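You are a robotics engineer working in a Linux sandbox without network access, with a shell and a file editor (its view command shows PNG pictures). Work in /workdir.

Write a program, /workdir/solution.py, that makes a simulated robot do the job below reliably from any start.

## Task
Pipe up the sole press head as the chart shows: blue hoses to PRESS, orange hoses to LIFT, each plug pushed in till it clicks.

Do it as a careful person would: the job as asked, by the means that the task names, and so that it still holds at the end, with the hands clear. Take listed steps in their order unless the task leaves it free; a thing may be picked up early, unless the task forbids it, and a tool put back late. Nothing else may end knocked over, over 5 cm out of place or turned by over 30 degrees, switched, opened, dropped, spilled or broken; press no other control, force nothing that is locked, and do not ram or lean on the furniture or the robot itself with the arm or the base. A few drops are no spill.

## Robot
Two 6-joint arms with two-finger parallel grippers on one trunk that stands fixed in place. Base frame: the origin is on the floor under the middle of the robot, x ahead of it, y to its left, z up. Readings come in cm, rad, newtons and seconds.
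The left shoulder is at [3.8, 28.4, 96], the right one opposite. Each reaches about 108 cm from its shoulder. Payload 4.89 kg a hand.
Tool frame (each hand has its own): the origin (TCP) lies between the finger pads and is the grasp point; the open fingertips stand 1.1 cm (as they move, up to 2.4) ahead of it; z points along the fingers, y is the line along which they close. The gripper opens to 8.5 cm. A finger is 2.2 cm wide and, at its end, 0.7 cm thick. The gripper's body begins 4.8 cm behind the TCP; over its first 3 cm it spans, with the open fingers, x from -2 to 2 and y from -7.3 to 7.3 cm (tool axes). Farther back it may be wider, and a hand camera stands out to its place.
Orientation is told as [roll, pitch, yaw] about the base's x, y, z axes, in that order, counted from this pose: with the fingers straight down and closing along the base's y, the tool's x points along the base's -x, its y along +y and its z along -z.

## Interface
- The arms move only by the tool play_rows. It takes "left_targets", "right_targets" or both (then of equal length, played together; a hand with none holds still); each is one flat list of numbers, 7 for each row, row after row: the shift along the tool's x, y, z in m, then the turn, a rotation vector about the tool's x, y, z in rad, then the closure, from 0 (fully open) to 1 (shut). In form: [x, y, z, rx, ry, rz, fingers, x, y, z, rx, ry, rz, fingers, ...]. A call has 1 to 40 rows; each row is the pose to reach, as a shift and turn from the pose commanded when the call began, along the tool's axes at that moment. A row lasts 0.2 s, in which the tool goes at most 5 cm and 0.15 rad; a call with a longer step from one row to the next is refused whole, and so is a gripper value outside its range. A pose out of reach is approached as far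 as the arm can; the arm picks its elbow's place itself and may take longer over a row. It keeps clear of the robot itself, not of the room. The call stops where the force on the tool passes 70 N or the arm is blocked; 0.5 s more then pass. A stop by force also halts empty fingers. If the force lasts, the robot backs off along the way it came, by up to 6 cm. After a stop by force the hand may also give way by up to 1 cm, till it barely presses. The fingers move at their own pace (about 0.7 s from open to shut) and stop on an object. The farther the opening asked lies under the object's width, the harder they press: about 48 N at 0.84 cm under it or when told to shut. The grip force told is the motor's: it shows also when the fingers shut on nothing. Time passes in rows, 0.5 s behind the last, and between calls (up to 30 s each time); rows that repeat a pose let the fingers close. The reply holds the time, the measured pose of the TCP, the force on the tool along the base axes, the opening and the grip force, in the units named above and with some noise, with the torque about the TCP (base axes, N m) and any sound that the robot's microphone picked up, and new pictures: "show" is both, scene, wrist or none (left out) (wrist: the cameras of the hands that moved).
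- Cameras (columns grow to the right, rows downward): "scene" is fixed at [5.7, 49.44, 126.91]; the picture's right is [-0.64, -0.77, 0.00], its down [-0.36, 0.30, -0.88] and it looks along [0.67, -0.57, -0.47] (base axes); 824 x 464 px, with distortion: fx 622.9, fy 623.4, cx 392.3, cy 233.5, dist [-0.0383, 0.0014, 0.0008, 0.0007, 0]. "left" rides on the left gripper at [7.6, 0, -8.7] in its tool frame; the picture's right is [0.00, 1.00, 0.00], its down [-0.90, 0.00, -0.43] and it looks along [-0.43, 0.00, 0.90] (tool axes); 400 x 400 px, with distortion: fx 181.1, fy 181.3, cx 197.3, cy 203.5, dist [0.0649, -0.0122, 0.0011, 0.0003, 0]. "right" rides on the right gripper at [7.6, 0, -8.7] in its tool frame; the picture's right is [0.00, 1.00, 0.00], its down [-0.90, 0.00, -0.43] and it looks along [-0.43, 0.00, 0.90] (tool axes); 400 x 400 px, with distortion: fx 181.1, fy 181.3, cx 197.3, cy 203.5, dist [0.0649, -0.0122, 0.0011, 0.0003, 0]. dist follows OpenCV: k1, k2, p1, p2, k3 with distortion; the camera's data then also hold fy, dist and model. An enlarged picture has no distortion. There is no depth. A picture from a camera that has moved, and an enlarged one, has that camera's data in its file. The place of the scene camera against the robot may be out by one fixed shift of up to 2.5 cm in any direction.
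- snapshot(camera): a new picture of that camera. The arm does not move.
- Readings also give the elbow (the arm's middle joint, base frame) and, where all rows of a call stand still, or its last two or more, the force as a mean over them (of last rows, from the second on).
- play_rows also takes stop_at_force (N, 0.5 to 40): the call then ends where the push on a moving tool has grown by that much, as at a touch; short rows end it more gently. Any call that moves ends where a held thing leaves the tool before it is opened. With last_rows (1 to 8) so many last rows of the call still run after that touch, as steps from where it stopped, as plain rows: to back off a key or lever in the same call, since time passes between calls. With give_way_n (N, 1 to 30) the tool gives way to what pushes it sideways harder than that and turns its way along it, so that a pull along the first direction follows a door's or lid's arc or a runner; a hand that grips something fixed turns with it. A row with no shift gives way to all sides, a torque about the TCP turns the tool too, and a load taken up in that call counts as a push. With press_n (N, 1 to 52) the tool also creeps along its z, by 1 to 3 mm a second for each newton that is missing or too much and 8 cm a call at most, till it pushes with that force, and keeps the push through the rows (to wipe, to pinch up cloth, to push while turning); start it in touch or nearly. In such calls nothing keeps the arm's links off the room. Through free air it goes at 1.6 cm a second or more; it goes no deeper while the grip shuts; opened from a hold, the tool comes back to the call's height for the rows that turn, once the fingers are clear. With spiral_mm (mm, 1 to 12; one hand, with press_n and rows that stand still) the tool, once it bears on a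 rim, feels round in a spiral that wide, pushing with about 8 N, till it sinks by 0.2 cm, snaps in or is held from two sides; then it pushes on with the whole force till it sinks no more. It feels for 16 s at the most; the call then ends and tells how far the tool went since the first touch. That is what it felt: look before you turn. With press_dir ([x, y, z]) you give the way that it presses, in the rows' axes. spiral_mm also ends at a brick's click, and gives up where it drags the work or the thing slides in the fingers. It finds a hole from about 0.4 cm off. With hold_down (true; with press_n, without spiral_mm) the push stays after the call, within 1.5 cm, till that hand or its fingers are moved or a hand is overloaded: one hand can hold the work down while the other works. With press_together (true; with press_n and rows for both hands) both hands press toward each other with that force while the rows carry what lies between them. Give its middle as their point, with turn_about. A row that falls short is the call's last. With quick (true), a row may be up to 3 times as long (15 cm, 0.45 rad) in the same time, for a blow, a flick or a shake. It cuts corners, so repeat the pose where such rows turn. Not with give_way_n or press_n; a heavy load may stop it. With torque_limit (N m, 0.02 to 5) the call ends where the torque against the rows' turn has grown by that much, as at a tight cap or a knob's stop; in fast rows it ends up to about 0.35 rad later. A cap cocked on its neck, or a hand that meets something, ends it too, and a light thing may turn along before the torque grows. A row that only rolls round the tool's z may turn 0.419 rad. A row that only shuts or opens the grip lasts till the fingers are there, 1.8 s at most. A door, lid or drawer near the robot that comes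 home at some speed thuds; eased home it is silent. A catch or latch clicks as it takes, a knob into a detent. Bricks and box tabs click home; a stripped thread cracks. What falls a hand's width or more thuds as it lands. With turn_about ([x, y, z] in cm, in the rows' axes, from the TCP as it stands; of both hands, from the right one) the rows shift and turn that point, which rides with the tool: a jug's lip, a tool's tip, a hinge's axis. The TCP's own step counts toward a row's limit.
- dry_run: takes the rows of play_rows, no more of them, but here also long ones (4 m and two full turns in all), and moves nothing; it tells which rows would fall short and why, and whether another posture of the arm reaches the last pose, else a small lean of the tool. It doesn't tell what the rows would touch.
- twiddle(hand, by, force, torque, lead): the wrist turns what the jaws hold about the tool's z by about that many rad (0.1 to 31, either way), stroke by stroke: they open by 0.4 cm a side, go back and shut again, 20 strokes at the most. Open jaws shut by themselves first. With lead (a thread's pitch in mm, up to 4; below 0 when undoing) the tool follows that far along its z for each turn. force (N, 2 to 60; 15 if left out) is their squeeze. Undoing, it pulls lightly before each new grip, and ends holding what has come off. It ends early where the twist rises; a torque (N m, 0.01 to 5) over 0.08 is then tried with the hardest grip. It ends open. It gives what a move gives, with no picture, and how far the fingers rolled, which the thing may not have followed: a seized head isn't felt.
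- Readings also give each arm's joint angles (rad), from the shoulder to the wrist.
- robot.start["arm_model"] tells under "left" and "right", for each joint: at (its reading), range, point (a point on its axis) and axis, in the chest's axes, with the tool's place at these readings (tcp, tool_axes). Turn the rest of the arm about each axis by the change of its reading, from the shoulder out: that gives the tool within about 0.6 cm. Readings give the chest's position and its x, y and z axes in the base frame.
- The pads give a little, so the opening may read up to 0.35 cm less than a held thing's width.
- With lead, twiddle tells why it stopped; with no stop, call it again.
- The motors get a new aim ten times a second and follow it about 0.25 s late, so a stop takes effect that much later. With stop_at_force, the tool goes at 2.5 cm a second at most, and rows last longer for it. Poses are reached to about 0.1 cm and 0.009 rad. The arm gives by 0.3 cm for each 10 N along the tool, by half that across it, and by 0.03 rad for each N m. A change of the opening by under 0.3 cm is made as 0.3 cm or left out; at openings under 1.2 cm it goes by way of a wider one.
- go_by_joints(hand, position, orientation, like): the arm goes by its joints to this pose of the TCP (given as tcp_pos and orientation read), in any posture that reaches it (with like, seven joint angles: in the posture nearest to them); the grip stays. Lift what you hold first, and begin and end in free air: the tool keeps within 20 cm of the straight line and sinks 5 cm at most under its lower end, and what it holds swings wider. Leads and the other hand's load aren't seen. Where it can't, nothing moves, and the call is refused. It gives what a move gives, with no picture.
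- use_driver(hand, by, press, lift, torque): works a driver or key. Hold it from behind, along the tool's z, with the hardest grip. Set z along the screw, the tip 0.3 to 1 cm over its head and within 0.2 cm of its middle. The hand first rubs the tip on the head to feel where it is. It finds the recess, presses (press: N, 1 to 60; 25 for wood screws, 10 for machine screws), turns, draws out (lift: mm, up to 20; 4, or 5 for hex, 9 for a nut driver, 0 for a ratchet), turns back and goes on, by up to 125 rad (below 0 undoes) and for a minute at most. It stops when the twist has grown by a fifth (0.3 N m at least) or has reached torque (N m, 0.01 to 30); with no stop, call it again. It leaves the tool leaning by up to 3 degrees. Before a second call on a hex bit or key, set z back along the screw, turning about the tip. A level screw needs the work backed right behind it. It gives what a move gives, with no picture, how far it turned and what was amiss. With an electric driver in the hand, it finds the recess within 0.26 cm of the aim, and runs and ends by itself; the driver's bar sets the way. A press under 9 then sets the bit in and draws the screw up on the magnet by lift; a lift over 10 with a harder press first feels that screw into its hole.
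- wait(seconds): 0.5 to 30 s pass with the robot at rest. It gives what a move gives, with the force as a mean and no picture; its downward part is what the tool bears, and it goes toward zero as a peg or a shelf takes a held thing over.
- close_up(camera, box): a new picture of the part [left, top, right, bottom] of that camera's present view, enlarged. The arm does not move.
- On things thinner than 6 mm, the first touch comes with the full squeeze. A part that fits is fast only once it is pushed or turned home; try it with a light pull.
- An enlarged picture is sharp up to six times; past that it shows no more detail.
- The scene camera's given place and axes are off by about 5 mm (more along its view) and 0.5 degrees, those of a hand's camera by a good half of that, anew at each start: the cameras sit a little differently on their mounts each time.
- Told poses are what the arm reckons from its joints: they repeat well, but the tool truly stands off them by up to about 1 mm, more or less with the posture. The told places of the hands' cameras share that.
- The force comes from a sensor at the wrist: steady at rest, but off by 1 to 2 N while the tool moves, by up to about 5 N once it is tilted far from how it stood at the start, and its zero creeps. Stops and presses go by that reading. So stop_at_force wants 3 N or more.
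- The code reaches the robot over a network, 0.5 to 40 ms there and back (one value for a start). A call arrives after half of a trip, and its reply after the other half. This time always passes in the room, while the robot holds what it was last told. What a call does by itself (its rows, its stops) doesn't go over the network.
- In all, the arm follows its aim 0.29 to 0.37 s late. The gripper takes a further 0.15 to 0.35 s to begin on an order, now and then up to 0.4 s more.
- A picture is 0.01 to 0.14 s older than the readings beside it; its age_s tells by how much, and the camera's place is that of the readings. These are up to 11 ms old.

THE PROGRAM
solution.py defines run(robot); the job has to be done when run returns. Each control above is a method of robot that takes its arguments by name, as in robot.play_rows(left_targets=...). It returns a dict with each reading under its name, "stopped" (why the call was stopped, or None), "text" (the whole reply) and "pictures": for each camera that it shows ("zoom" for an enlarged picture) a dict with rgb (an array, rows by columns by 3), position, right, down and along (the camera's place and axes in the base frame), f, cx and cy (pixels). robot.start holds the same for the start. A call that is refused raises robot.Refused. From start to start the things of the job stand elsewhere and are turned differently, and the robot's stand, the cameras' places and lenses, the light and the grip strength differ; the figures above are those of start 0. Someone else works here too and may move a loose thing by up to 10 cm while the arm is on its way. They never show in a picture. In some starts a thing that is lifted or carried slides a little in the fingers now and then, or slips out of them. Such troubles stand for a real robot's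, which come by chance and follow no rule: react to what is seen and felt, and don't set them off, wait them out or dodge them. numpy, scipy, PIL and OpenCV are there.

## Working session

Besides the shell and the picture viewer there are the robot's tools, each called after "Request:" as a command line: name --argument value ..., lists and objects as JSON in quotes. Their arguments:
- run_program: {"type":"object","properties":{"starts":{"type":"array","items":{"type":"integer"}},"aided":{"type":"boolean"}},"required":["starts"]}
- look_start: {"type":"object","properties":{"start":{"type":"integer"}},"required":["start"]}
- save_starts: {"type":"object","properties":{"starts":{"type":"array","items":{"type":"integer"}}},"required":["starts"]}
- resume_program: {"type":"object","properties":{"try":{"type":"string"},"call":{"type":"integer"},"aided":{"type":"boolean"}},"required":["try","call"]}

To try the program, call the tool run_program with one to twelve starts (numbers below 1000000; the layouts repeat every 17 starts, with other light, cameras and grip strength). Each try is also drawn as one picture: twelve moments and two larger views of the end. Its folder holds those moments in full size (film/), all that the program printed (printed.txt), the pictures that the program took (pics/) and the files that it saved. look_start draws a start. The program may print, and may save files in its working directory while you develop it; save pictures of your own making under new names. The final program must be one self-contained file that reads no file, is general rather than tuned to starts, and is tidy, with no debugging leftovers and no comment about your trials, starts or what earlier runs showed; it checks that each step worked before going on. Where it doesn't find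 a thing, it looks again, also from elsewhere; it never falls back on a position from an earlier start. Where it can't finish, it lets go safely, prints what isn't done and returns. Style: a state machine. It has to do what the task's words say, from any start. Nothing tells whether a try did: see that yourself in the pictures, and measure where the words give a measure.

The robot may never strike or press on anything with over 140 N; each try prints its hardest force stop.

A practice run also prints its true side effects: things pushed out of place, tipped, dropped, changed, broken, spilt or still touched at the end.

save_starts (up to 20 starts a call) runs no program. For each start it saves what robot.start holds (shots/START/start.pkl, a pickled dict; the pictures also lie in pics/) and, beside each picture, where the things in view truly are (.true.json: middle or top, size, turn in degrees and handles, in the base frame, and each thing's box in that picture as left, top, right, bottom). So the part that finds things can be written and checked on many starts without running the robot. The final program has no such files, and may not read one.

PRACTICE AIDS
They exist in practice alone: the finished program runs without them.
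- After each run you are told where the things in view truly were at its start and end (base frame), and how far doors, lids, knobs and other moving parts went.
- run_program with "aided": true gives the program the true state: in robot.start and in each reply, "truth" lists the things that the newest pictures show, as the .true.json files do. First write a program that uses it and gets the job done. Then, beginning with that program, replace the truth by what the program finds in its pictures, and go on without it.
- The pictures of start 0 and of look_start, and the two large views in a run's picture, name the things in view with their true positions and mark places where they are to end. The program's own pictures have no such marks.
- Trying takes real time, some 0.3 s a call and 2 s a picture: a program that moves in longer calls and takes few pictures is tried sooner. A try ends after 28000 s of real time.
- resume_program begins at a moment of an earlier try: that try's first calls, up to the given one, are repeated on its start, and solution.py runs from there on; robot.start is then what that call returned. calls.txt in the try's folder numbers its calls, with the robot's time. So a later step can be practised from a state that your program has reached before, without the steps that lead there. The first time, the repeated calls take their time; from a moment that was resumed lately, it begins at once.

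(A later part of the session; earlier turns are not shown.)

View /workdir/view/m.png

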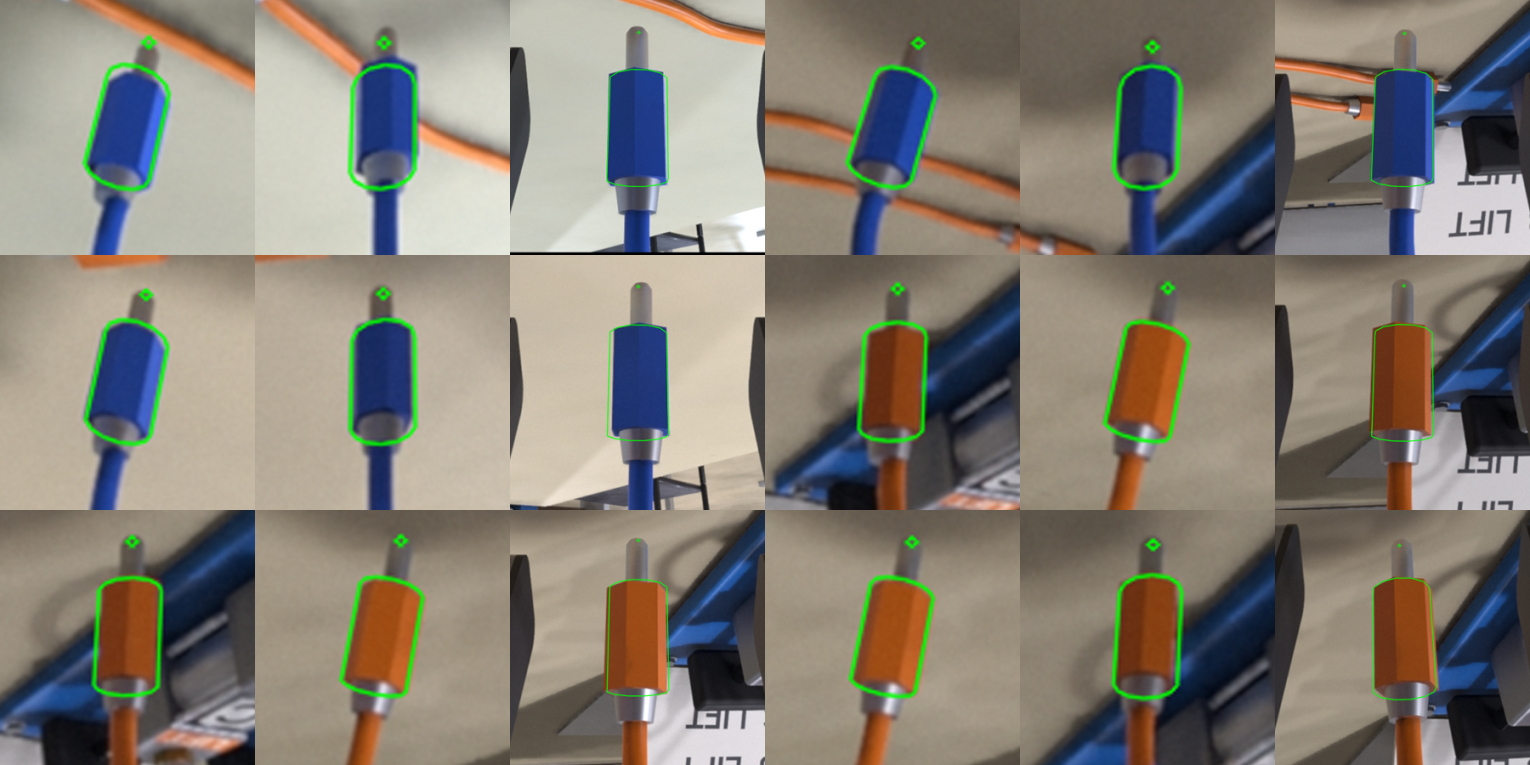

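```bash
cd /workdir; wc -l src/*; cat dev/build.sh; cat src/a_core.py src/dbg.py src/b_hand.py src/c_robot.py
```

```text
  133 src/a_core.py
  101 src/b_hand.py
  107 src/c_robot.py
   99 src/d_rig.py
   92 src/dbg.py
   94 src/e_see.py
  244 src/f_plug.py
   72 src/g_world.py
  591 src/h_job.py
 1533 total
#!/bin/bash
# build.sh [run call [state]]
cd /workdir/src; cat a_core.py dbg.py [b-z]_*.py > ../solution.py
if [ -n "$1" ]; then python3 - "$@" <<'P'
import sys,glob,base64,zlib
f=sorted(glob.glob(f'/workdir/runs/{sys.argv[1]}/d/state_{int(sys.argv[2]):04d}_*.pkl'))[-1]; print(f)
s=open('/workdir/solution.py').read()
s=s.replace("_RESUME = ''","_RESUME = %r"%base64.b64encode(zlib.compress(open(f,'rb').read())).decode())
if len(sys.argv)>3: s=s.replace("_STATE = ''","_STATE = %r"%sys.argv[3])
open('/workdir/solution.py','w').write(s)
P
fi
python3 -m py_compile ../solution.py; rm -rf ../__pycache__
"""Pipe up the sole press head: six hoses from the manifold to the cylinders, as the chart shows.

Each hose is lifted off the table and passed between the hands until each hand holds one plug
upright; then the plugs are pushed home one after the other.  Lengths are in cm, in the base frame.
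"""
import itertools
import math

import cv2
import numpy as np
from scipy import ndimage
from scipy.optimize import least_squares
from scipy.spatial.transform import Rotation

UP = np.array([0.0, 0.0, 1.0])
SIDE = {'left': 1.0, 'right': -1.0}
TOOL_ZERO = np.diag([-1.0, 1.0, -1.0])


# ---------------------------------------------------------------- geometry

def unit(v):
    v = np.asarray(v, float)
    return v / np.linalg.norm(v)


def turn(vector):
    return Rotation.from_rotvec(vector).as_matrix()


def turn_vector(matrix):
    return Rotation.from_matrix(matrix).as_rotvec()


def angle(a, b):
    """Degrees between two directions."""
    return math.degrees(math.acos(np.clip(unit(a) @ unit(b), -1, 1)))


def level(degrees):
    """The level direction that lies so many degrees left of straight ahead."""
    return np.array([math.cos(math.radians(degrees)), math.sin(math.radians(degrees)), 0.0])


def axes(z, x):
    """Axes (as columns) with z as given and x as near to the given x as can be."""
    z = unit(z)
    y = unit(np.cross(z, x))
    return np.column_stack([np.cross(y, z), y, z])


def leaning(heading, tilt):
    """Tool axes with the fingers tilted from straight down toward a heading, camera underneath."""
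    s, c = math.sin(math.radians(tilt)), math.cos(math.radians(tilt))
    return axes(s * level(heading) - c * UP, -c * level(heading) - s * UP)


class Pose:
    """A place and its axes."""

    def __init__(self, p, R):
        self.p, self.R = np.array(p, float), np.array(R, float)

    def __matmul__(self, other):
        return Pose(self.world(other.p), self.R @ other.R)

    def inverse(self):
        return Pose(-self.R.T @ self.p, self.R.T)

    def world(self, points):
        return np.asarray(points, float) @ self.R.T + self.p

    def local(self, points):
        return (np.asarray(points, float) - self.p) @ self.R

    def shifted(self, by):
        return Pose(self.p + by, self.R)

    def toward(self, goal, part):
        return Pose(self.p + part * (goal.p - self.p), self.R @ turn(part * turn_vector(self.R.T @ goal.R)))


def camera_pose(picture):
    R = np.column_stack([picture['right'], picture['down'], picture['along']])
    return Pose(picture['position'], Rotation.from_matrix(R).as_matrix())


class View:
    """An undistorted picture with its camera.

    `fix` corrects the camera's told place; `blockers` are balls (middle, radius) that stand in its view.
    """

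    def __init__(self, picture, fix=None, blockers=()):
        self.blockers = blockers
        self.rgb = np.asarray(picture['rgb'], np.float32)
        self.f = picture['f']
        self.centre = np.array([picture['cx'], picture['cy']])
        self.told = camera_pose(picture)
        self.pose = self.told if fix is None else self.told @ fix

    def project(self, points, pose=None):
        q = (pose or self.pose).local(points)
        return self.centre + self.f * q[..., :2] / np.maximum(q[..., 2:], 0.1)

    def ray(self, pixel):
        return self.pose.R @ unit([*((np.asarray(pixel) - self.centre) / self.f), 1])

    def at_height(self, pixel, z):
        ray = self.ray(pixel)
        return self.pose.p + ray * (z - self.pose.p[2]) / ray[2]

    def scale(self, point):
        """Pixels to the cm at a point."""
        return self.f / self.pose.local(point)[2]

    def shows(self, points, margin=2):
        uv = self.project(points)
        size = np.array(self.rgb.shape[1::-1])
        return np.all((uv > margin) & (uv < size - 1 - margin), -1) & (self.pose.local(points)[..., 2] > 1)

    def sample(self, points, image=None):
        """The picture's values at a two-dimensional array of points."""
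        uv = self.project(points).astype(np.float32)
        return cv2.remap(self.rgb if image is None else image, uv[..., 0], uv[..., 1], cv2.INTER_LINEAR)


def crossing(rays):
    """The point nearest to some (origin, direction) rays, and by how much the worst one misses it."""
    across = [np.eye(3) - np.outer(d, d) for _, d in rays]
    point = np.linalg.lstsq(sum(across), sum(m @ o for m, (o, _) in zip(across, rays)), rcond=None)[0]
    return point, max(np.linalg.norm(m @ (point - o)) for m, (o, _) in zip(across, rays))


import pickle as _pk, time as _time, os as _os
class _Dbg:
    n = 0
    t0 = _time.time()
    def picture(self, body, hand, picture, tag):
        self.n += 1
        _os.makedirs('d', exist_ok=True)
        name = f'd/{self.n:03d}_{tag}_{hand.name[0]}'
        with open(name + '.pkl', 'wb') as f:
            _pk.dump(dict(picture=picture, hand=hand.name, fix=(hand.fix.p, hand.fix.R), pose=(hand.pose.p, hand.pose.R), mount=(hand.mount.p, hand.mount.R), width=hand.width,
                          other=(body.other(hand).pose.p, body.other(hand).pose.R), t=body.reply.get('t'), truth=getattr(body, 'last_truth', None), plug=hand.plug and (hand.plug.p, hand.plug.R), colour=getattr(body, 'colour', None)), f)
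        cv2.imwrite(name + '.jpg', picture['rgb'][..., ::-1])
    def scene(self, body, tag):
        self.n += 1
        _os.makedirs('d', exist_ok=True)
        r = body.robot.snapshot(camera='scene')
        cv2.imwrite(f'd/{self.n:03d}_{tag}_s.jpg', r['pictures']['scene']['rgb'][..., ::-1])
        return r.get('truth')
    def short(self, body, rows):
        self.log('  short:', body.reply['stopped'], [(h.name, h.pose.p, p[-1].p, h.force) for h, p in rows.items()])
    def log(self, *a):
        def f(x):
            if isinstance(x, np.ndarray): return '[' + ' '.join(f'{v:.2f}' for v in x.ravel()) + ']'
            if isinstance(x, (float, np.floating)): return f'{x:.2f}'
            if isinstance(x, (list, tuple)): return '(' + ' '.join(map(f, x)) + ')'
            return str(x)
        with open('log.txt', 'a') as o: o.write(f'{_time.time() - self.t0:4.0f} #{self.n} ' + ' '.join(map(f, a)) + '\n')
DBG = _Dbg()
DBG.limit = 6
DBG.heard = lambda r: r.get('heard') and DBG.log('  heard', r['heard'], 't', r.get('t'))
DBG.extra = lambda r: [l for l in r['text'].split('\n') if not l.startswith(('t:', 'left_', 'right_', 'chest', 'left joints', 'right joints'))] + [k for k in r if not k.startswith(('left', 'right', 'chest')) and k not in ('t', 'text', 'stopped', 'pictures')]

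import io as _io, base64 as _b64, zlib as _zl
class _Counter:
    def __init__(self, robot, n): self._r, self.n, self.start, self.Refused = robot, n, robot.start, robot.Refused
    def __getattr__(self, k):
        f = getattr(self._r, k)
        def call(**kw):
            r = f(**kw); self.n += 1
            return r
        return call
def _save(job, state):
    class P(_pk.Pickler):
        def persistent_id(self, o):
            if o is job.robot: return 'robot'
            if isinstance(o, type) and globals().get(o.__name__) is o and o.__module__ == Pose.__module__: return o.__name__
    _os.makedirs('d', exist_ok=True)
    reply = job.reply; job.reply = {k: v for k, v in reply.items() if k != 'pictures'}
    with open(f'd/state_{job.robot.n:04d}_{state.__name__}.pkl', 'wb') as f: P(f).dump((job, state.__name__, job.robot.n))
    job.reply = reply
    DBG.log('==', state.__name__, 'call', job.robot.n, 't', job.reply.get('t'))
def _begin(robot):
    if not _RESUME:
        job = Job(_Counter(robot, 0))
        return job, job.survey
    c = _Counter(robot, 0)
    class U(_pk.Unpickler):
        def persistent_load(self, k): return c if k == 'robot' else globals()[k]
    job, name, c.n = U(_io.BytesIO(_zl.decompress(_b64.b64decode(_RESUME)))).load()
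    return job, getattr(job, _STATE or name)
DBG.save, DBG.begin = _save, _begin
_RESUME = ''
_STATE = ''
def _truth(body, near, within=4):
    r = body.robot.snapshot(camera=near[0].name)
    t = r.get('truth') or []
    t = t.get('things', []) if isinstance(t, dict) else t
    return [{k: v for k, v in x.items() if k not in ('box', 'name')} for x in t if 'plug' in x['name'] and np.linalg.norm(np.array(x['centre']) - near[1]) < within]
DBG.truth = _truth

def _gauge(body, hand, plug, tool=None):
    def f(q):
        return (q.world([0, 0, 0.7])[::2] - [0, 0.7], float(np.degrees(turn_vector(q.R))[1]))
    true = None
    t = getattr(body, 'last_truth', None)
    if t:
        G = hand.pose @ GRIP
        for x in t:
            if 'plug' in x['name'] and np.linalg.norm(np.array(x['centre']) - G.p) < 3:
                true = (G.local(x['centre']) - [0, 0, 0.7], x['tilt'], angle(G.R[:, 2], -UP))
    DBG.log('  gauge', hand.name, hand.width, plug and f(GRIP.inverse() @ plug), 'score', DBG.raw, 'true', true)
    if tool:
        with open(f'd/{DBG.n:03d}_tool.pk', 'wb') as o: _pk.dump((tool.p, tool.R, hand.width, true), o)
    DBG.raw = None
DBG.gauge = _gauge
DBG.raw = None
def _keep(body, reply):
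    t = reply.get('truth')
    body.last_truth = t.get('things', []) if isinstance(t, dict) else t
    if reply.get('heard'): DBG.log('  heard in close_up', reply['heard'])
DBG.keep = _keep

# ---------------------------------------------------------------- arms

class Arm:
    """Closed-form kinematics of one arm with its elbow up, from the robot's own arm model."""

    def __init__(self, model, chest):
        point = np.array(model['point']) + chest
        axis = np.array(model['axis'])
        self.base = point[0]
        self.mirror = -np.sign(point[0][1])
        self.upper = np.linalg.norm(np.cross(point[3] - point[1], axis[1]))
        self.fore = np.linalg.norm(np.cross(point[4] - point[3], axis[1]))
        self.offset = abs((point[5] - point[0]) @ axis[1])
        self.link = abs((point[6] - point[5]) @ axis[5])
        self.hand = abs((np.array(model['tcp']) + chest - point[5]) @ axis[6])
        self.range = np.array(model['range'])

    def solve(self, pose):
        """(joint angles, reach to spare, places of elbow and wrist joints), or None out of reach."""
        z = pose.R[:, 2]
        wrist3 = pose.p - self.hand * z
        d = wrist3 - self.base
        bearing = math.atan2(d[1], d[0]) - self.mirror * math.asin(self.offset / max(math.hypot(*d[:2]), self.offset))
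        out = np.array([math.cos(bearing), math.sin(bearing), 0])
        aside = np.array([-out[1], out[0], 0])
        link = unit(np.cross(z, aside))
        wrist2 = wrist3 - self.link * link
        a, b = (wrist2 - self.base) @ out, wrist2[2] - self.base[2]
        spare = self.upper + self.fore - math.hypot(a, b)
        if spare <= 0:
            return None
        elbow = math.acos(max(-1, (a * a + b * b - self.upper ** 2 - self.fore ** 2) / (2 * self.upper * self.fore)))
        lift = math.atan2(a, b) - math.atan2(self.fore * math.sin(elbow), self.upper + self.fore * math.cos(elbow))
        q = [self.mirror * bearing, lift, 0, elbow,
             lift + elbow + math.pi / 2 - math.atan2(link @ out, link[2]),
             math.acos(self.mirror * z @ aside),
             self.mirror * math.atan2(pose.R[:, 1] @ link, -pose.R[:, 0] @ link)]
        joints = [self.base + self.upper * (math.sin(lift) * out + math.cos(lift) * UP),
                  wrist2 - self.mirror * self.offset * aside, wrist2, wrist3]
        return np.array(q), spare, np.array(joints)

    def reaches(self, pose, spare=1.0):
        """Whether the pose is in easy reach, clear of joint limits and of the straight wrist."""
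        found = self.solve(pose)
        if found is None:
            return False
        q = found[0]
        inside = (q > self.range[:, 0] + 0.1) & (q < self.range[:, 1] - 0.1)
        return found[1] >= spare and inside[[0, 1, 3, 4, 6]].all() and math.sin(q[5]) > 0.35


class Hand:
    """What is known of one hand: where it was sent, its opening, its camera and what it holds.

    `head` is the press head's pose as this arm tells it.  `flipped` says that a held hose leaves the
    fingers on the camera's side.  `plug` is the pose of a plug in the tool frame, while the hand holds
    one well enough to plug it in.
    """

    def __init__(self, name, start):
        self.name, self.side = name, SIDE[name]
        self.arm = Arm(start['arm_model'][name], np.array(start['chest position']))
        self.read(start)
        self.aim = self.pose
        self.opening = self.width
        self.lens = {k: v for k, v in start['pictures'][name].items() if k != 'rgb'}
        self.size = start['pictures'][name]['rgb'].shape[1::-1]
        self.mount = self.pose.inverse() @ camera_pose(self.lens)
        self.fix = Pose(np.zeros(3), np.eye(3))
        self.head = None
        self.holds = False
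        self.flipped = False
        self.plug = None

    def read(self, reply):
        R = Rotation.from_euler('xyz', reply[self.name + '_orientation']).as_matrix() @ TOOL_ZERO
        self.pose = Pose(reply[self.name + '_tcp_pos'], R)
        self.width = reply[self.name + '_gripper_width']
        self.force = np.array(reply.get(self.name + '_mean force', reply[self.name + '_wrist_force']))

    def holding(self, place, heading):
        """The tool pose that holds the plug upright with its middle at a place."""
        return Pose(place, axes(-UP, -level(heading))) @ (self.plug or GRIP).inverse()

    def eye_at(self, eye, R):
        """The tool pose with these axes that puts the camera at a place."""
        return Pose(np.asarray(eye) - R @ self.mount.p, R)

    def way_to(self, goal, start=None):
        """Poses that lead to a goal without rolling the wrist past its stop."""
        start = start or self.aim
        middle = start.toward(goal, 0.5)
        solved = [self.arm.solve(pose) for pose in (start, middle, goal)]
        if any(found is None for found in solved):
            return [goal]
        first, half, last = (found[0][6] for found in solved)
        if abs(last - first) < 2.6:
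            return [goal]
        return [Pose(middle.p, middle.R @ turn([0, 0, self.arm.mirror * ((first + last) / 2 - half)])), goal]



class Trouble(Exception):
    """A step did not work out."""


class Body:
    """The robot's controls, in terms of poses and views."""

    def __init__(self, robot):
        self.robot = robot
        self.hands = [Hand(name, robot.start) for name in SIDE]
        self.left, self.right = self.hands
        self.reply = robot.start
        self.sounds = []

    def other(self, hand):
        return self.right if hand is self.left else self.left

    def note(self, reply):
        """Take in a reply; a hose that has slipped in a hand is trouble."""
        self.reply = reply
        self.sounds.append(str(reply.get('heard', '')))
        DBG.heard(reply)
        slipped = False
        for hand in self.hands:
            hand.read(reply)
            if (hand.holds and hand.width < 0.25) or (hand.plug and hand.width < 1.2):
                hand.holds, hand.plug, slipped = hand.width >= 0.25, None, True
        if slipped:
            for hand in self.hands:
                hand.aim = hand.pose
            raise Trouble('the hose slipped')

    def heard(self, sound, since):
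        return any(sound in text for text in self.sounds[since:])

    def play(self, rows, loaded=False, **options):
        """Play {hand: [poses]}; true if the call ran to its end.

        Without options, and unless the hand is `loaded`, falling short is trouble.
        """
        targets = {}
        for hand, poses in rows.items():
            flat = []
            for pose in poses:
                step = hand.aim.inverse() @ pose
                flat += [*step.p / 100, *turn_vector(step.R), 1 - hand.opening / 8.5]
            targets[hand.name + '_targets'] = [float(v) for v in flat]
        self.note(self.robot.play_rows(**targets, **options))
        stopped = self.reply['stopped']
        short = {hand: np.linalg.norm(hand.pose.p - poses[-1].p) for hand, poses in rows.items()}
        for hand, poses in rows.items():
            hand.aim = poses[-1] if not stopped and (loaded or short[hand] < 0.15) else hand.pose
        if not options and (stopped or (not loaded and max(short.values()) > 1.5)):
            DBG.short(self, rows)
            self.wait(1.0)
            raise Trouble('an arm was stopped on its way')
        return not stopped

    def move(self, ways, step=3.5, **options):
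        """Move hands together; ways is {hand: pose or list of poses}, in straight legs."""
        ways = {hand: [hand.aim] + (way if isinstance(way, list) else [way]) for hand, way in ways.items()}
        rows = {hand: [] for hand in ways}
        for leg in range(1, max(map(len, ways.values()))):
            ends = {hand: (way[min(leg, len(way)) - 1], way[min(leg, len(way) - 1)]) for hand, way in ways.items()}
            count = max(max(math.ceil(np.linalg.norm(b.p - a.p) / step),
                            math.ceil(np.linalg.norm(turn_vector(a.R.T @ b.R)) / 0.13), 1) for a, b in ends.values())
            for hand, (a, b) in ends.items():
                rows[hand] += [a.toward(b, (i + 1) / count) for i in range(count)]
        total = len(next(iter(rows.values())))
        return all(self.play({hand: poses[i:i + 30] for hand, poses in rows.items()}, **options)
                   for i in range(0, total, 30))

    def go(self, goals, **options):
        """Move hands to {hand: pose}, however far their wrists have to roll."""
        return self.move({hand: hand.way_to(goal) for hand, goal in goals.items()}, **options)

    def fingers(self, hand, opening):
        if opening > 0:
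            hand.holds, hand.plug = False, None
        hand.opening = opening
        self.play({hand: [hand.aim]}, loaded=True)

    def wait(self, seconds):
        self.note(self.robot.wait(seconds=seconds))

    def look(self, hand, points, margin=1.0, tag='v'):
        """An enlarged view from a hand's camera that takes in these points and a margin around them."""
        lens = hand.lens
        q = (hand.pose @ hand.mount @ hand.fix).local(np.atleast_2d(points))
        depth = np.maximum(q[:, 2:], 3)
        xy = np.clip(np.vstack([(q[:, :2] - margin) / depth, (q[:, :2] + margin) / depth]), -1.3, 1.3)
        r2 = np.sum(xy ** 2, 1, keepdims=True)
        k1, k2 = lens.get('dist', (0, 0))[:2]
        uv = xy * (1 + k1 * r2 + k2 * r2 ** 2) * lens['f'] + [lens['cx'], lens['cy']]
        size = np.array(hand.size)
        side = np.clip(np.ptp(uv, axis=0).max(), size.min() / 6, size.min() - 2)
        corner = np.clip((uv.min(0) + uv.max(0) - side) / 2, 0, size - side)
        box = [int(v) for v in (*corner, *(corner + side))]
        reply = self.robot.close_up(camera=hand.name, box=box)
        picture = reply['pictures']['zoom']
        DBG.keep(self, reply)
        DBG.picture(self, hand, picture, tag)
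        fingers = [(hand.pose.world(ball[:3]), ball[3]) for ball in hand_balls(hand.width) if ball[2] > -8]
        return View(picture, hand.fix, fingers)
```

```bash
cd /workdir; cat src/f_plug.py src/g_world.py
```

```text
# ---------------------------------------------------------------- seeing plugs

# A plug's pose is the middle of its hexagonal body, with z toward the tip of its stem.
HALF_BODY, STEM = 1.3, 1.4
TIP = np.array([0, 0, HALF_BODY + STEM])
HOSE_LENGTH = 33.0

# A well-taken plug is slanted from the fingers toward the camera's side; GRIP is its pose in the tool frame.
SLANT = 42.0
FINGER_CORNER = np.array([1.1, 0, 2.35])
GRIP = Pose(FINGER_CORNER, turn([0, math.radians(SLANT), 0])) @ Pose([-0.2, 0, -0.9], np.eye(3))


def plug_profile(away, radius, pitch):
    """Weights over the picture of a plug whose axis runs down the rows and leads away from the eye by a sine.

    They are for its colour, for its edges across the rows and for those across the columns.
    """
    half = np.round(np.array([1.0, 2.9]) / pitch).astype(int)
    around = np.linspace(0, 2 * math.pi, 40)

    def solid(*sections):
        points = np.vstack([np.column_stack([r * np.cos(around), z * math.sqrt(1 - away ** 2) + r * flat * np.sin(around)])
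                            for z, r, flat in sections])
        mask = np.zeros(4 * (2 * half[::-1] + 1), np.uint8)
        cv2.fillConvexPoly(mask, cv2.convexHull(np.int32(4 * (points / pitch + half + 0.5))), 1)
        return cv2.resize(np.float32(mask), None, fx=0.25, fy=0.25, interpolation=cv2.INTER_AREA)

    stem = solid((HALF_BODY, 0.27, away), (TIP[2] - 0.27, 0.27, 1))
    body = solid((-HALF_BODY, radius, away), (HALF_BODY, radius, away))
    ferrule = solid((-HALF_BODY - 0.8, 0.42, away), (-HALF_BODY, 0.5, away))
    coloured = body * (1 - (ferrule if away > 0 else stem))
    whole = np.max([stem, body, ferrule], 0)
    return [coloured * pitch ** 2] + [np.maximum(*(abs(np.gradient(mask, axis=axis)) for mask in (whole, coloured))) * pitch
                                      for axis in (0, 1)]


def edge_crests(rgb):
    """How far each pixel is the crest of an edge across the rows, and of one across the columns: 0 to 1."""
    smooth = cv2.GaussianBlur(rgb, (0, 0), 1.0)
    slopes = [np.linalg.norm(np.gradient(smooth, axis=axis), axis=-1) for axis in (0, 1)]
    highest = cv2.dilate(np.hypot(*slopes), disc(7))
    return [(slope / (highest + 1.5)) ** 2 for slope in slopes]


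def match_plug(view, colour, guess, reach, swing, hidden=None):
    """Shift a plug across a view by up to `reach`, and turn it by up to `swing` degrees, to where it fits best.

    Gives its pose and a score, which is about the length of outline that fits.
    """
    pitch = max(0.03, 0.6 / view.scale(guess.p))
    sight = unit(guess.p - view.pose.p)
    facing = axes(sight, np.cross(guess.R[:, 2], sight))
    profiles = [plug_profile(sight @ guess.R[:, 2], radius, pitch) for radius in (0.71, 0.78)]
    steps = round(reach / pitch)
    rows, columns = (np.arange(-steps - size // 2, steps + size // 2 + 1) for size in profiles[0][0].shape)
    flat = pitch * np.stack([*np.meshgrid(columns, rows), np.zeros((len(rows), len(columns)))], -1)

    def fit(degrees):
        turned = turn(math.radians(degrees) * sight)
        plane = Pose(guess.p, turned @ facing)
        points = plane.world(flat)
        rgb = view.sample(points)
        seen = view.shows(points) & ~(hidden(points) if hidden else np.False_)
        clues = [np.clip(purity(rgb, colour) / 0.1 - 2, -1, 1)] + [crest - 0.2 for crest in edge_crests(rgb)]
        score = np.max([sum(cv2.matchTemplate(np.float32(clue * seen), np.float32(weights), cv2.TM_CCORR)
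                            for clue, weights in zip(clues, profile)) for profile in profiles], 0)
        row, column = np.unravel_index(score.argmax(), score.shape)
        return score.max(), degrees, Pose(plane.world(pitch * np.array([column - steps, row - steps, 0])), turned @ guess.R)

    best = max(map(fit, np.arange(-swing, swing + 1, 4)), key=lambda found: found[0])
    score, _, plug = max(map(fit, best[1] + np.arange(-3, 3.1, 0.75)), key=lambda found: found[0])
    return plug, score


def fit_plug(views, colour, guess, swing):
    """A plug's pose by several views, the worst view's score, and how far the views disagree on its place."""
    plugs, scores = zip(*(match_plug(view, colour, guess, 0.7, swing) for view in views))
    rays = [(view.pose.p, unit(plug.p - view.pose.p)) for view, plug in zip(views, plugs)]
    middle, miss = crossing(rays)
    across = np.array([np.cross(way, plug.R[:, 2]) for (_, way), plug in zip(rays, plugs)])
    axis = np.linalg.solve(across.T @ across + 0.005 * np.eye(3), guess.R[:, 2])
    return Pose(middle, axes(axis, guess.R[:, 0])), min(scores), miss


def plug_blobs(view, colour, near):
    """The middles of the patches of a hose colour that are as thick and as large as a plug near a place."""
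    scale = view.scale(near)
    mask = cv2.morphologyEx(colour_mask(view.rgb, colour), cv2.MORPH_OPEN, disc(0.85 * scale))
    return [blob.mean(0) for blob in blobs(mask, scale ** 2) if len(blob) < 12 * scale ** 2]


def find_hanging_plug(views, colour, near, within, floor):
    """The lowest plug that two views show hanging at rest around a place and over a floor, or None."""
    places = [crossing([(view.pose.p, view.ray(pixel)) for view, pixel in zip(views, pair)])
              for pair in itertools.product(*(plug_blobs(view, colour, near) for view in views))]
    for middle, miss in sorted(places, key=lambda place: place[0][2]):
        if miss > 0.4 or middle[2] < floor or np.linalg.norm(middle - near) > within:
            continue
        plug = Pose(middle, TOOL_ZERO)
        for swing in (64, 12, 4):
            plug, score, miss = fit_plug(views, colour, plug, swing)
        DBG.log('  candidate', plug.p - near, plug.R[:, 2], score, miss)
        if score > 4.5 and miss < 0.2:
            return plug
    return None


def gauge_plug(view, colour, tool, opening):
    """Where a held plug sits in the tool frame, by what a view from the side shows of it past the finger, or None."""
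    eye = tool.local(view.pose.p)
    low, high = np.sort(np.sign(eye[1]) * (opening / 2 + np.array([-0.05, 0.8])))
    finger = ((-FINGER_CORNER[0] - 0.12, low, -8), (FINGER_CORNER[0] + 0.12, high, FINGER_CORNER[2] + 0.12))
    plug, score = match_plug(view, colour, tool @ GRIP, 1.6, 28,
                             lambda points: behind_box(eye, 2 * tool.local(points) - eye, finger))
    DBG.raw = score
    if score < 1.8:
        return None
    rays = tool.local(plug.world([[0, 0, HALF_BODY], TIP])) - eye
    shoulder, tip = eye - rays * eye[1] / rays[:, 1:2]
    return Pose(shoulder - HALF_BODY * unit(tip - shoulder), axes(tip - shoulder, GRIP.R[:, 0]))


# ---------------------------------------------------------------- seeing hoses on the bench

class Spot:
    """A place on a lying hose where it could be taken.

    `way` runs along the hose toward its longer part, which is `length` long from here.  `doubt` is 0 where the
    whole hose is in sight, and grows as less of it is.
    """

    def __init__(self, colour, place, way_in_picture, thick, length, doubt):
        self.colour, self.place, self.way = colour, place, np.array([*way_in_picture[::-1], 0])
        self.thick, self.length, self.doubt = thick, length, doubt


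def walk_along(blob, starts):
    """For each pixel of a blob, the steps that lead to it inside the blob from the nearest of the starts."""
    index = tuple((blob - blob.min(0)).astype(int).T[::-1])
    ahead, front = np.zeros((2, *np.ptp(blob, axis=0).astype(int)[::-1] + 1), np.uint8)
    ahead[index], front[index] = 1, starts
    steps = np.zeros(ahead.shape)
    for shape in itertools.cycle((disc(3), np.ones((3, 3), np.uint8))):
        if not front.any():
            return steps[index]
        ahead -= front
        steps += ahead
        front = cv2.dilate(front, shape) & ahead


class Bench:
    """A view laid flat on the bench top, with the hoses that lie there."""

    PITCH = 0.1

    def __init__(self, view, middle, half, hidden):
        self.grid = flat_grid(middle + 0.45 * UP, half, self.PITCH)
        self.top = middle[2]
        self.rgb = view.sample(self.grid)
        self.seen = view.shows(self.grid) & ~hidden(view, self.grid)
        self.masks, self.thick = {}, {}
        for colour in COLOUR_OF.values():
            self.masks[colour], self.thick[colour] = self.masks_of(colour)
        self.taken = sum(self.masks.values()) > 0

    def masks_of(self, colour):
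        """Where a colour lies, and where there is as much of it as on a plug."""
        cm = 1 / self.PITCH
        pure = purity(cv2.GaussianBlur(self.rgb, (0, 0), 0.7), colour)
        base = np.median(pure[self.seen])
        mask = ((pure > np.maximum((base + cv2.dilate(pure, disc(cm))) / 2, 0.2)) & self.seen).astype(np.uint8)
        if not mask.any():
            return mask, mask
        full = np.percentile(pure[mask > 0], 97)
        amount = cv2.GaussianBlur(np.maximum(pure - base, 0) * self.seen, (0, 0), 0.6 * cm) / (full - base)
        core = cv2.dilate((amount > 0.56).astype(np.uint8), disc(1.9 * cm))
        return mask, cv2.morphologyEx(mask & core, cv2.MORPH_OPEN, disc(1.1 * cm))

    def place(self, pixel):
        return self.grid[0, 0] + self.PITCH * np.array([pixel[1], pixel[0], 0])

    def spots(self, colour):
        """Places to take the hoses of a colour."""
        cm = 1 / self.PITCH
        mask = self.masks[colour]
        plugs = [blob for blob in blobs(self.thick[colour], 2.6 * cm * cm) if len(blob) < 14 * cm * cm]
        bodies = np.zeros_like(mask)
        for blob in plugs:
            bodies[tuple(blob.astype(int).T[::-1])] = 1
        gaps = cv2.distanceTransform(1 - bodies, cv2.DIST_L2, 3) / cm
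        found = []
        for tube in blobs(mask & (gaps > 0.35), 0.6 * cm * cm):
            index = tuple(tube.astype(int).T[::-1])
            ends = []
            for blob in plugs:
                off = tube - blob.mean(0)
                distance = np.linalg.norm(off, axis=1)
                stub = unit(off[distance < distance.min() + 0.8 * cm].mean(0))
                if distance.min() < 2.9 * cm and len(blob) < 8 * cm * cm and abs(stub @ long_axis(blob)[0]) > 0.88:
                    ends.append((blob.mean(0), stub))
            plugged = gaps[index].min() < 1.6
            along = walk_along(tube, gaps[index] < max(gaps[index].min() + 0.3, 1.2 * plugged)) / cm
            doubt = 0 if len(ends) == 2 and along.max() > 0.3 * HOSE_LENGTH else 1 if plugged else 3
            found += [Spot(colour, self.place(middle) + 0.25 * UP, way, True, HOSE_LENGTH, doubt) for middle, way in ends]
            found += self.spots_along(colour, tube, along, doubt)
        return found

    def spots_along(self, colour, tube, along, doubt):
        """Places to take a stretch of tube, given how far along it each pixel is from a plug."""
        cm = 1 / self.PITCH
        index = tuple((tube - tube.min(0)).astype(int).T[::-1])
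        mask = np.zeros(np.ptp(tube, axis=0).astype(int)[::-1] + 1, np.uint8)
        found = []
        for s in np.arange(2.5, min(along.max() - 1, HOSE_LENGTH / 2), 1.5):
            mask[index] = abs(along - s) < 0.4
            for piece in blobs(mask, 0.25 * cm * cm):
                middle = piece.mean(0) + tube.min(0)
                near = np.linalg.norm(tube - middle, axis=1) < 1.3 * cm
                way, spread = long_axis(tube[near])
                if spread[0] < 0.36 * cm:
                    way = way * np.sign((tube[near] - middle) @ way @ (along[near] - s))
                    found.append(Spot(colour, self.place(middle) - 0.15 * UP, way, False, HOSE_LENGTH - 2 - s, doubt))
        return found

    def has(self, spot):
        """Whether a spot's colour is still at its place, or that place is hidden."""
        i, j = np.round((spot.place - self.grid[0, 0])[:2] / self.PITCH).astype(int)
        return bool((self.masks[spot.colour] | ~self.seen)[i - 2:i + 3, j - 2:j + 3].any())

    def room(self, spot):
        """How far to both sides of a spot the bench is bare for the fingers, from its middle."""
        aside = np.cross(UP, spot.way)
        own = 1.2 if spot.thick else 0.75
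        for distance in np.arange(own, 3.5, 0.1):
            points = spot.place + np.array([s * distance * aside + t * spot.way
                                            for s in (-1, 1) for t in np.arange(-1.3, 1.31, 0.1)])
            i, j = np.round((points - self.grid[0, 0])[:, :2] / self.PITCH).astype(int).T
            inside = (i >= 0) & (j >= 0) & (i < self.taken.shape[0]) & (j < self.taken.shape[1])
            if not inside.all() or self.taken[i, j].any():
                return distance
        return 3.5


# ---------------------------------------------------------------- keeping clear

# Boxes (low corner, high corner) in the head's frame: the plate, the manifold and the cylinders.
HEAD_BOXES = [((-4.9, -17.2, -6.1), (28.7, 17.2, -5.0)), ((-3.7, -14.2, -6.1), (4.6, 14.2, 0.0))] + [
    ((6.0, y - 2.4, -6.1), (27.5, y + 2.4, 1.6)) for y in (-12, 0, 12)]
# The card around its top tile, in tile pitches, with the prop behind it.
CHART_BOX = ((-6.1, -1.9, 0.0), (4.2, 6.0, 2.0))


def hand_balls(opening):
    """Balls (x, y, z, radius) in the tool frame that cover a hand, its camera and its wrist."""
    w = opening / 2
    balls = [(x, s * (w + 0.35), z, 0.55) for s in (-1, 1) for x in (-0.6, 0.6) for z in (1.8, 0.8, -0.3)]
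    balls += [ball for s in (-1, 1) for ball in ((0, s * (w + 1.2), -2.2, 1.5), (0, s * (w + 2.2), -4.5, 2.0),
                                                 (0, s * 4, -7.5, 2.6))]
    balls += [(0, 0, -7, 2.5), (0, 0, -10, 4), (0, 0, -14, 4.2), (0, 0, -19, 4.5), (0, 0, -24, 6),
              (8.3, 0, -10, 2.7), (5, 0, -12.5, 2), (-5.2, 0, -12.5, 2.8)]
    return np.array(balls, float)


def box_distance(points, box):
    low, high = np.array(box)
    beyond = np.maximum(low - points, points - high)
    return np.linalg.norm(np.maximum(beyond, 0), axis=-1) + np.minimum(beyond.max(-1), 0)


def behind_box(eye, points, box):
    """Which points a box hides from an eye, or holds; all in the box's frame."""
    with np.errstate(divide='ignore', invalid='ignore'):
        low, high = ((np.array(corner) - eye) / (points - eye) for corner in box)
    enter, leave = np.minimum(low, high).max(-1), np.maximum(low, high).min(-1)
    return (enter < leave) & (enter < 1) & (leave > 0)


class World:
    """The fixed things: the press head, the bench under it and the chart."""

    def __init__(self, head):
        self.head = head
        self.bench = head.p[2] - MOUTH_OVER_BENCH
        self.solids = [(head, box) for box in HEAD_BOXES]

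    def add_chart(self, chart, pitch):
        self.solids.append((chart, np.array(CHART_BOX) * pitch))

    def at(self, x, y, height):
        """A place given along the head's axes and over the bench."""
        return self.head.world([x, y, height - MOUTH_OVER_BENCH])

    def over_head(self, point):
        return bool(box_distance(self.head.local(point) * [1, 1, 0] - 5.5 * UP, HEAD_BOXES[0]) < 2)

    def hidden(self, view, points):
        """Which points a hand's camera can't see, for its own fingers or for the fixed things."""
        rays = points - view.pose.p
        rays /= np.linalg.norm(rays, axis=-1, keepdims=True)
        hidden = np.zeros(points.shape[:-1], bool)
        for middle, radius in view.blockers:
            way = middle - view.pose.p
            hidden |= rays @ way > math.sqrt(way @ way - radius ** 2)
        for pose, box in self.solids:
            hidden |= behind_box(pose.local(view.pose.p), pose.local(points), np.array(box) + [[-0.3], [0.3]])
        return hidden

    def clearance(self, pose, opening):
        """The gap between a hand and the fixed things; the fingers may come down on the bench."""
        balls = hand_balls(opening)
        points, radius = pose.world(balls[:, :3]), balls[:, 3]
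        gaps = [box_distance(solid.local(points), box) - radius for solid, box in self.solids]
        return min(np.min(gaps), np.min((points[:, 2] - radius - self.bench)[radius > 1]))
```

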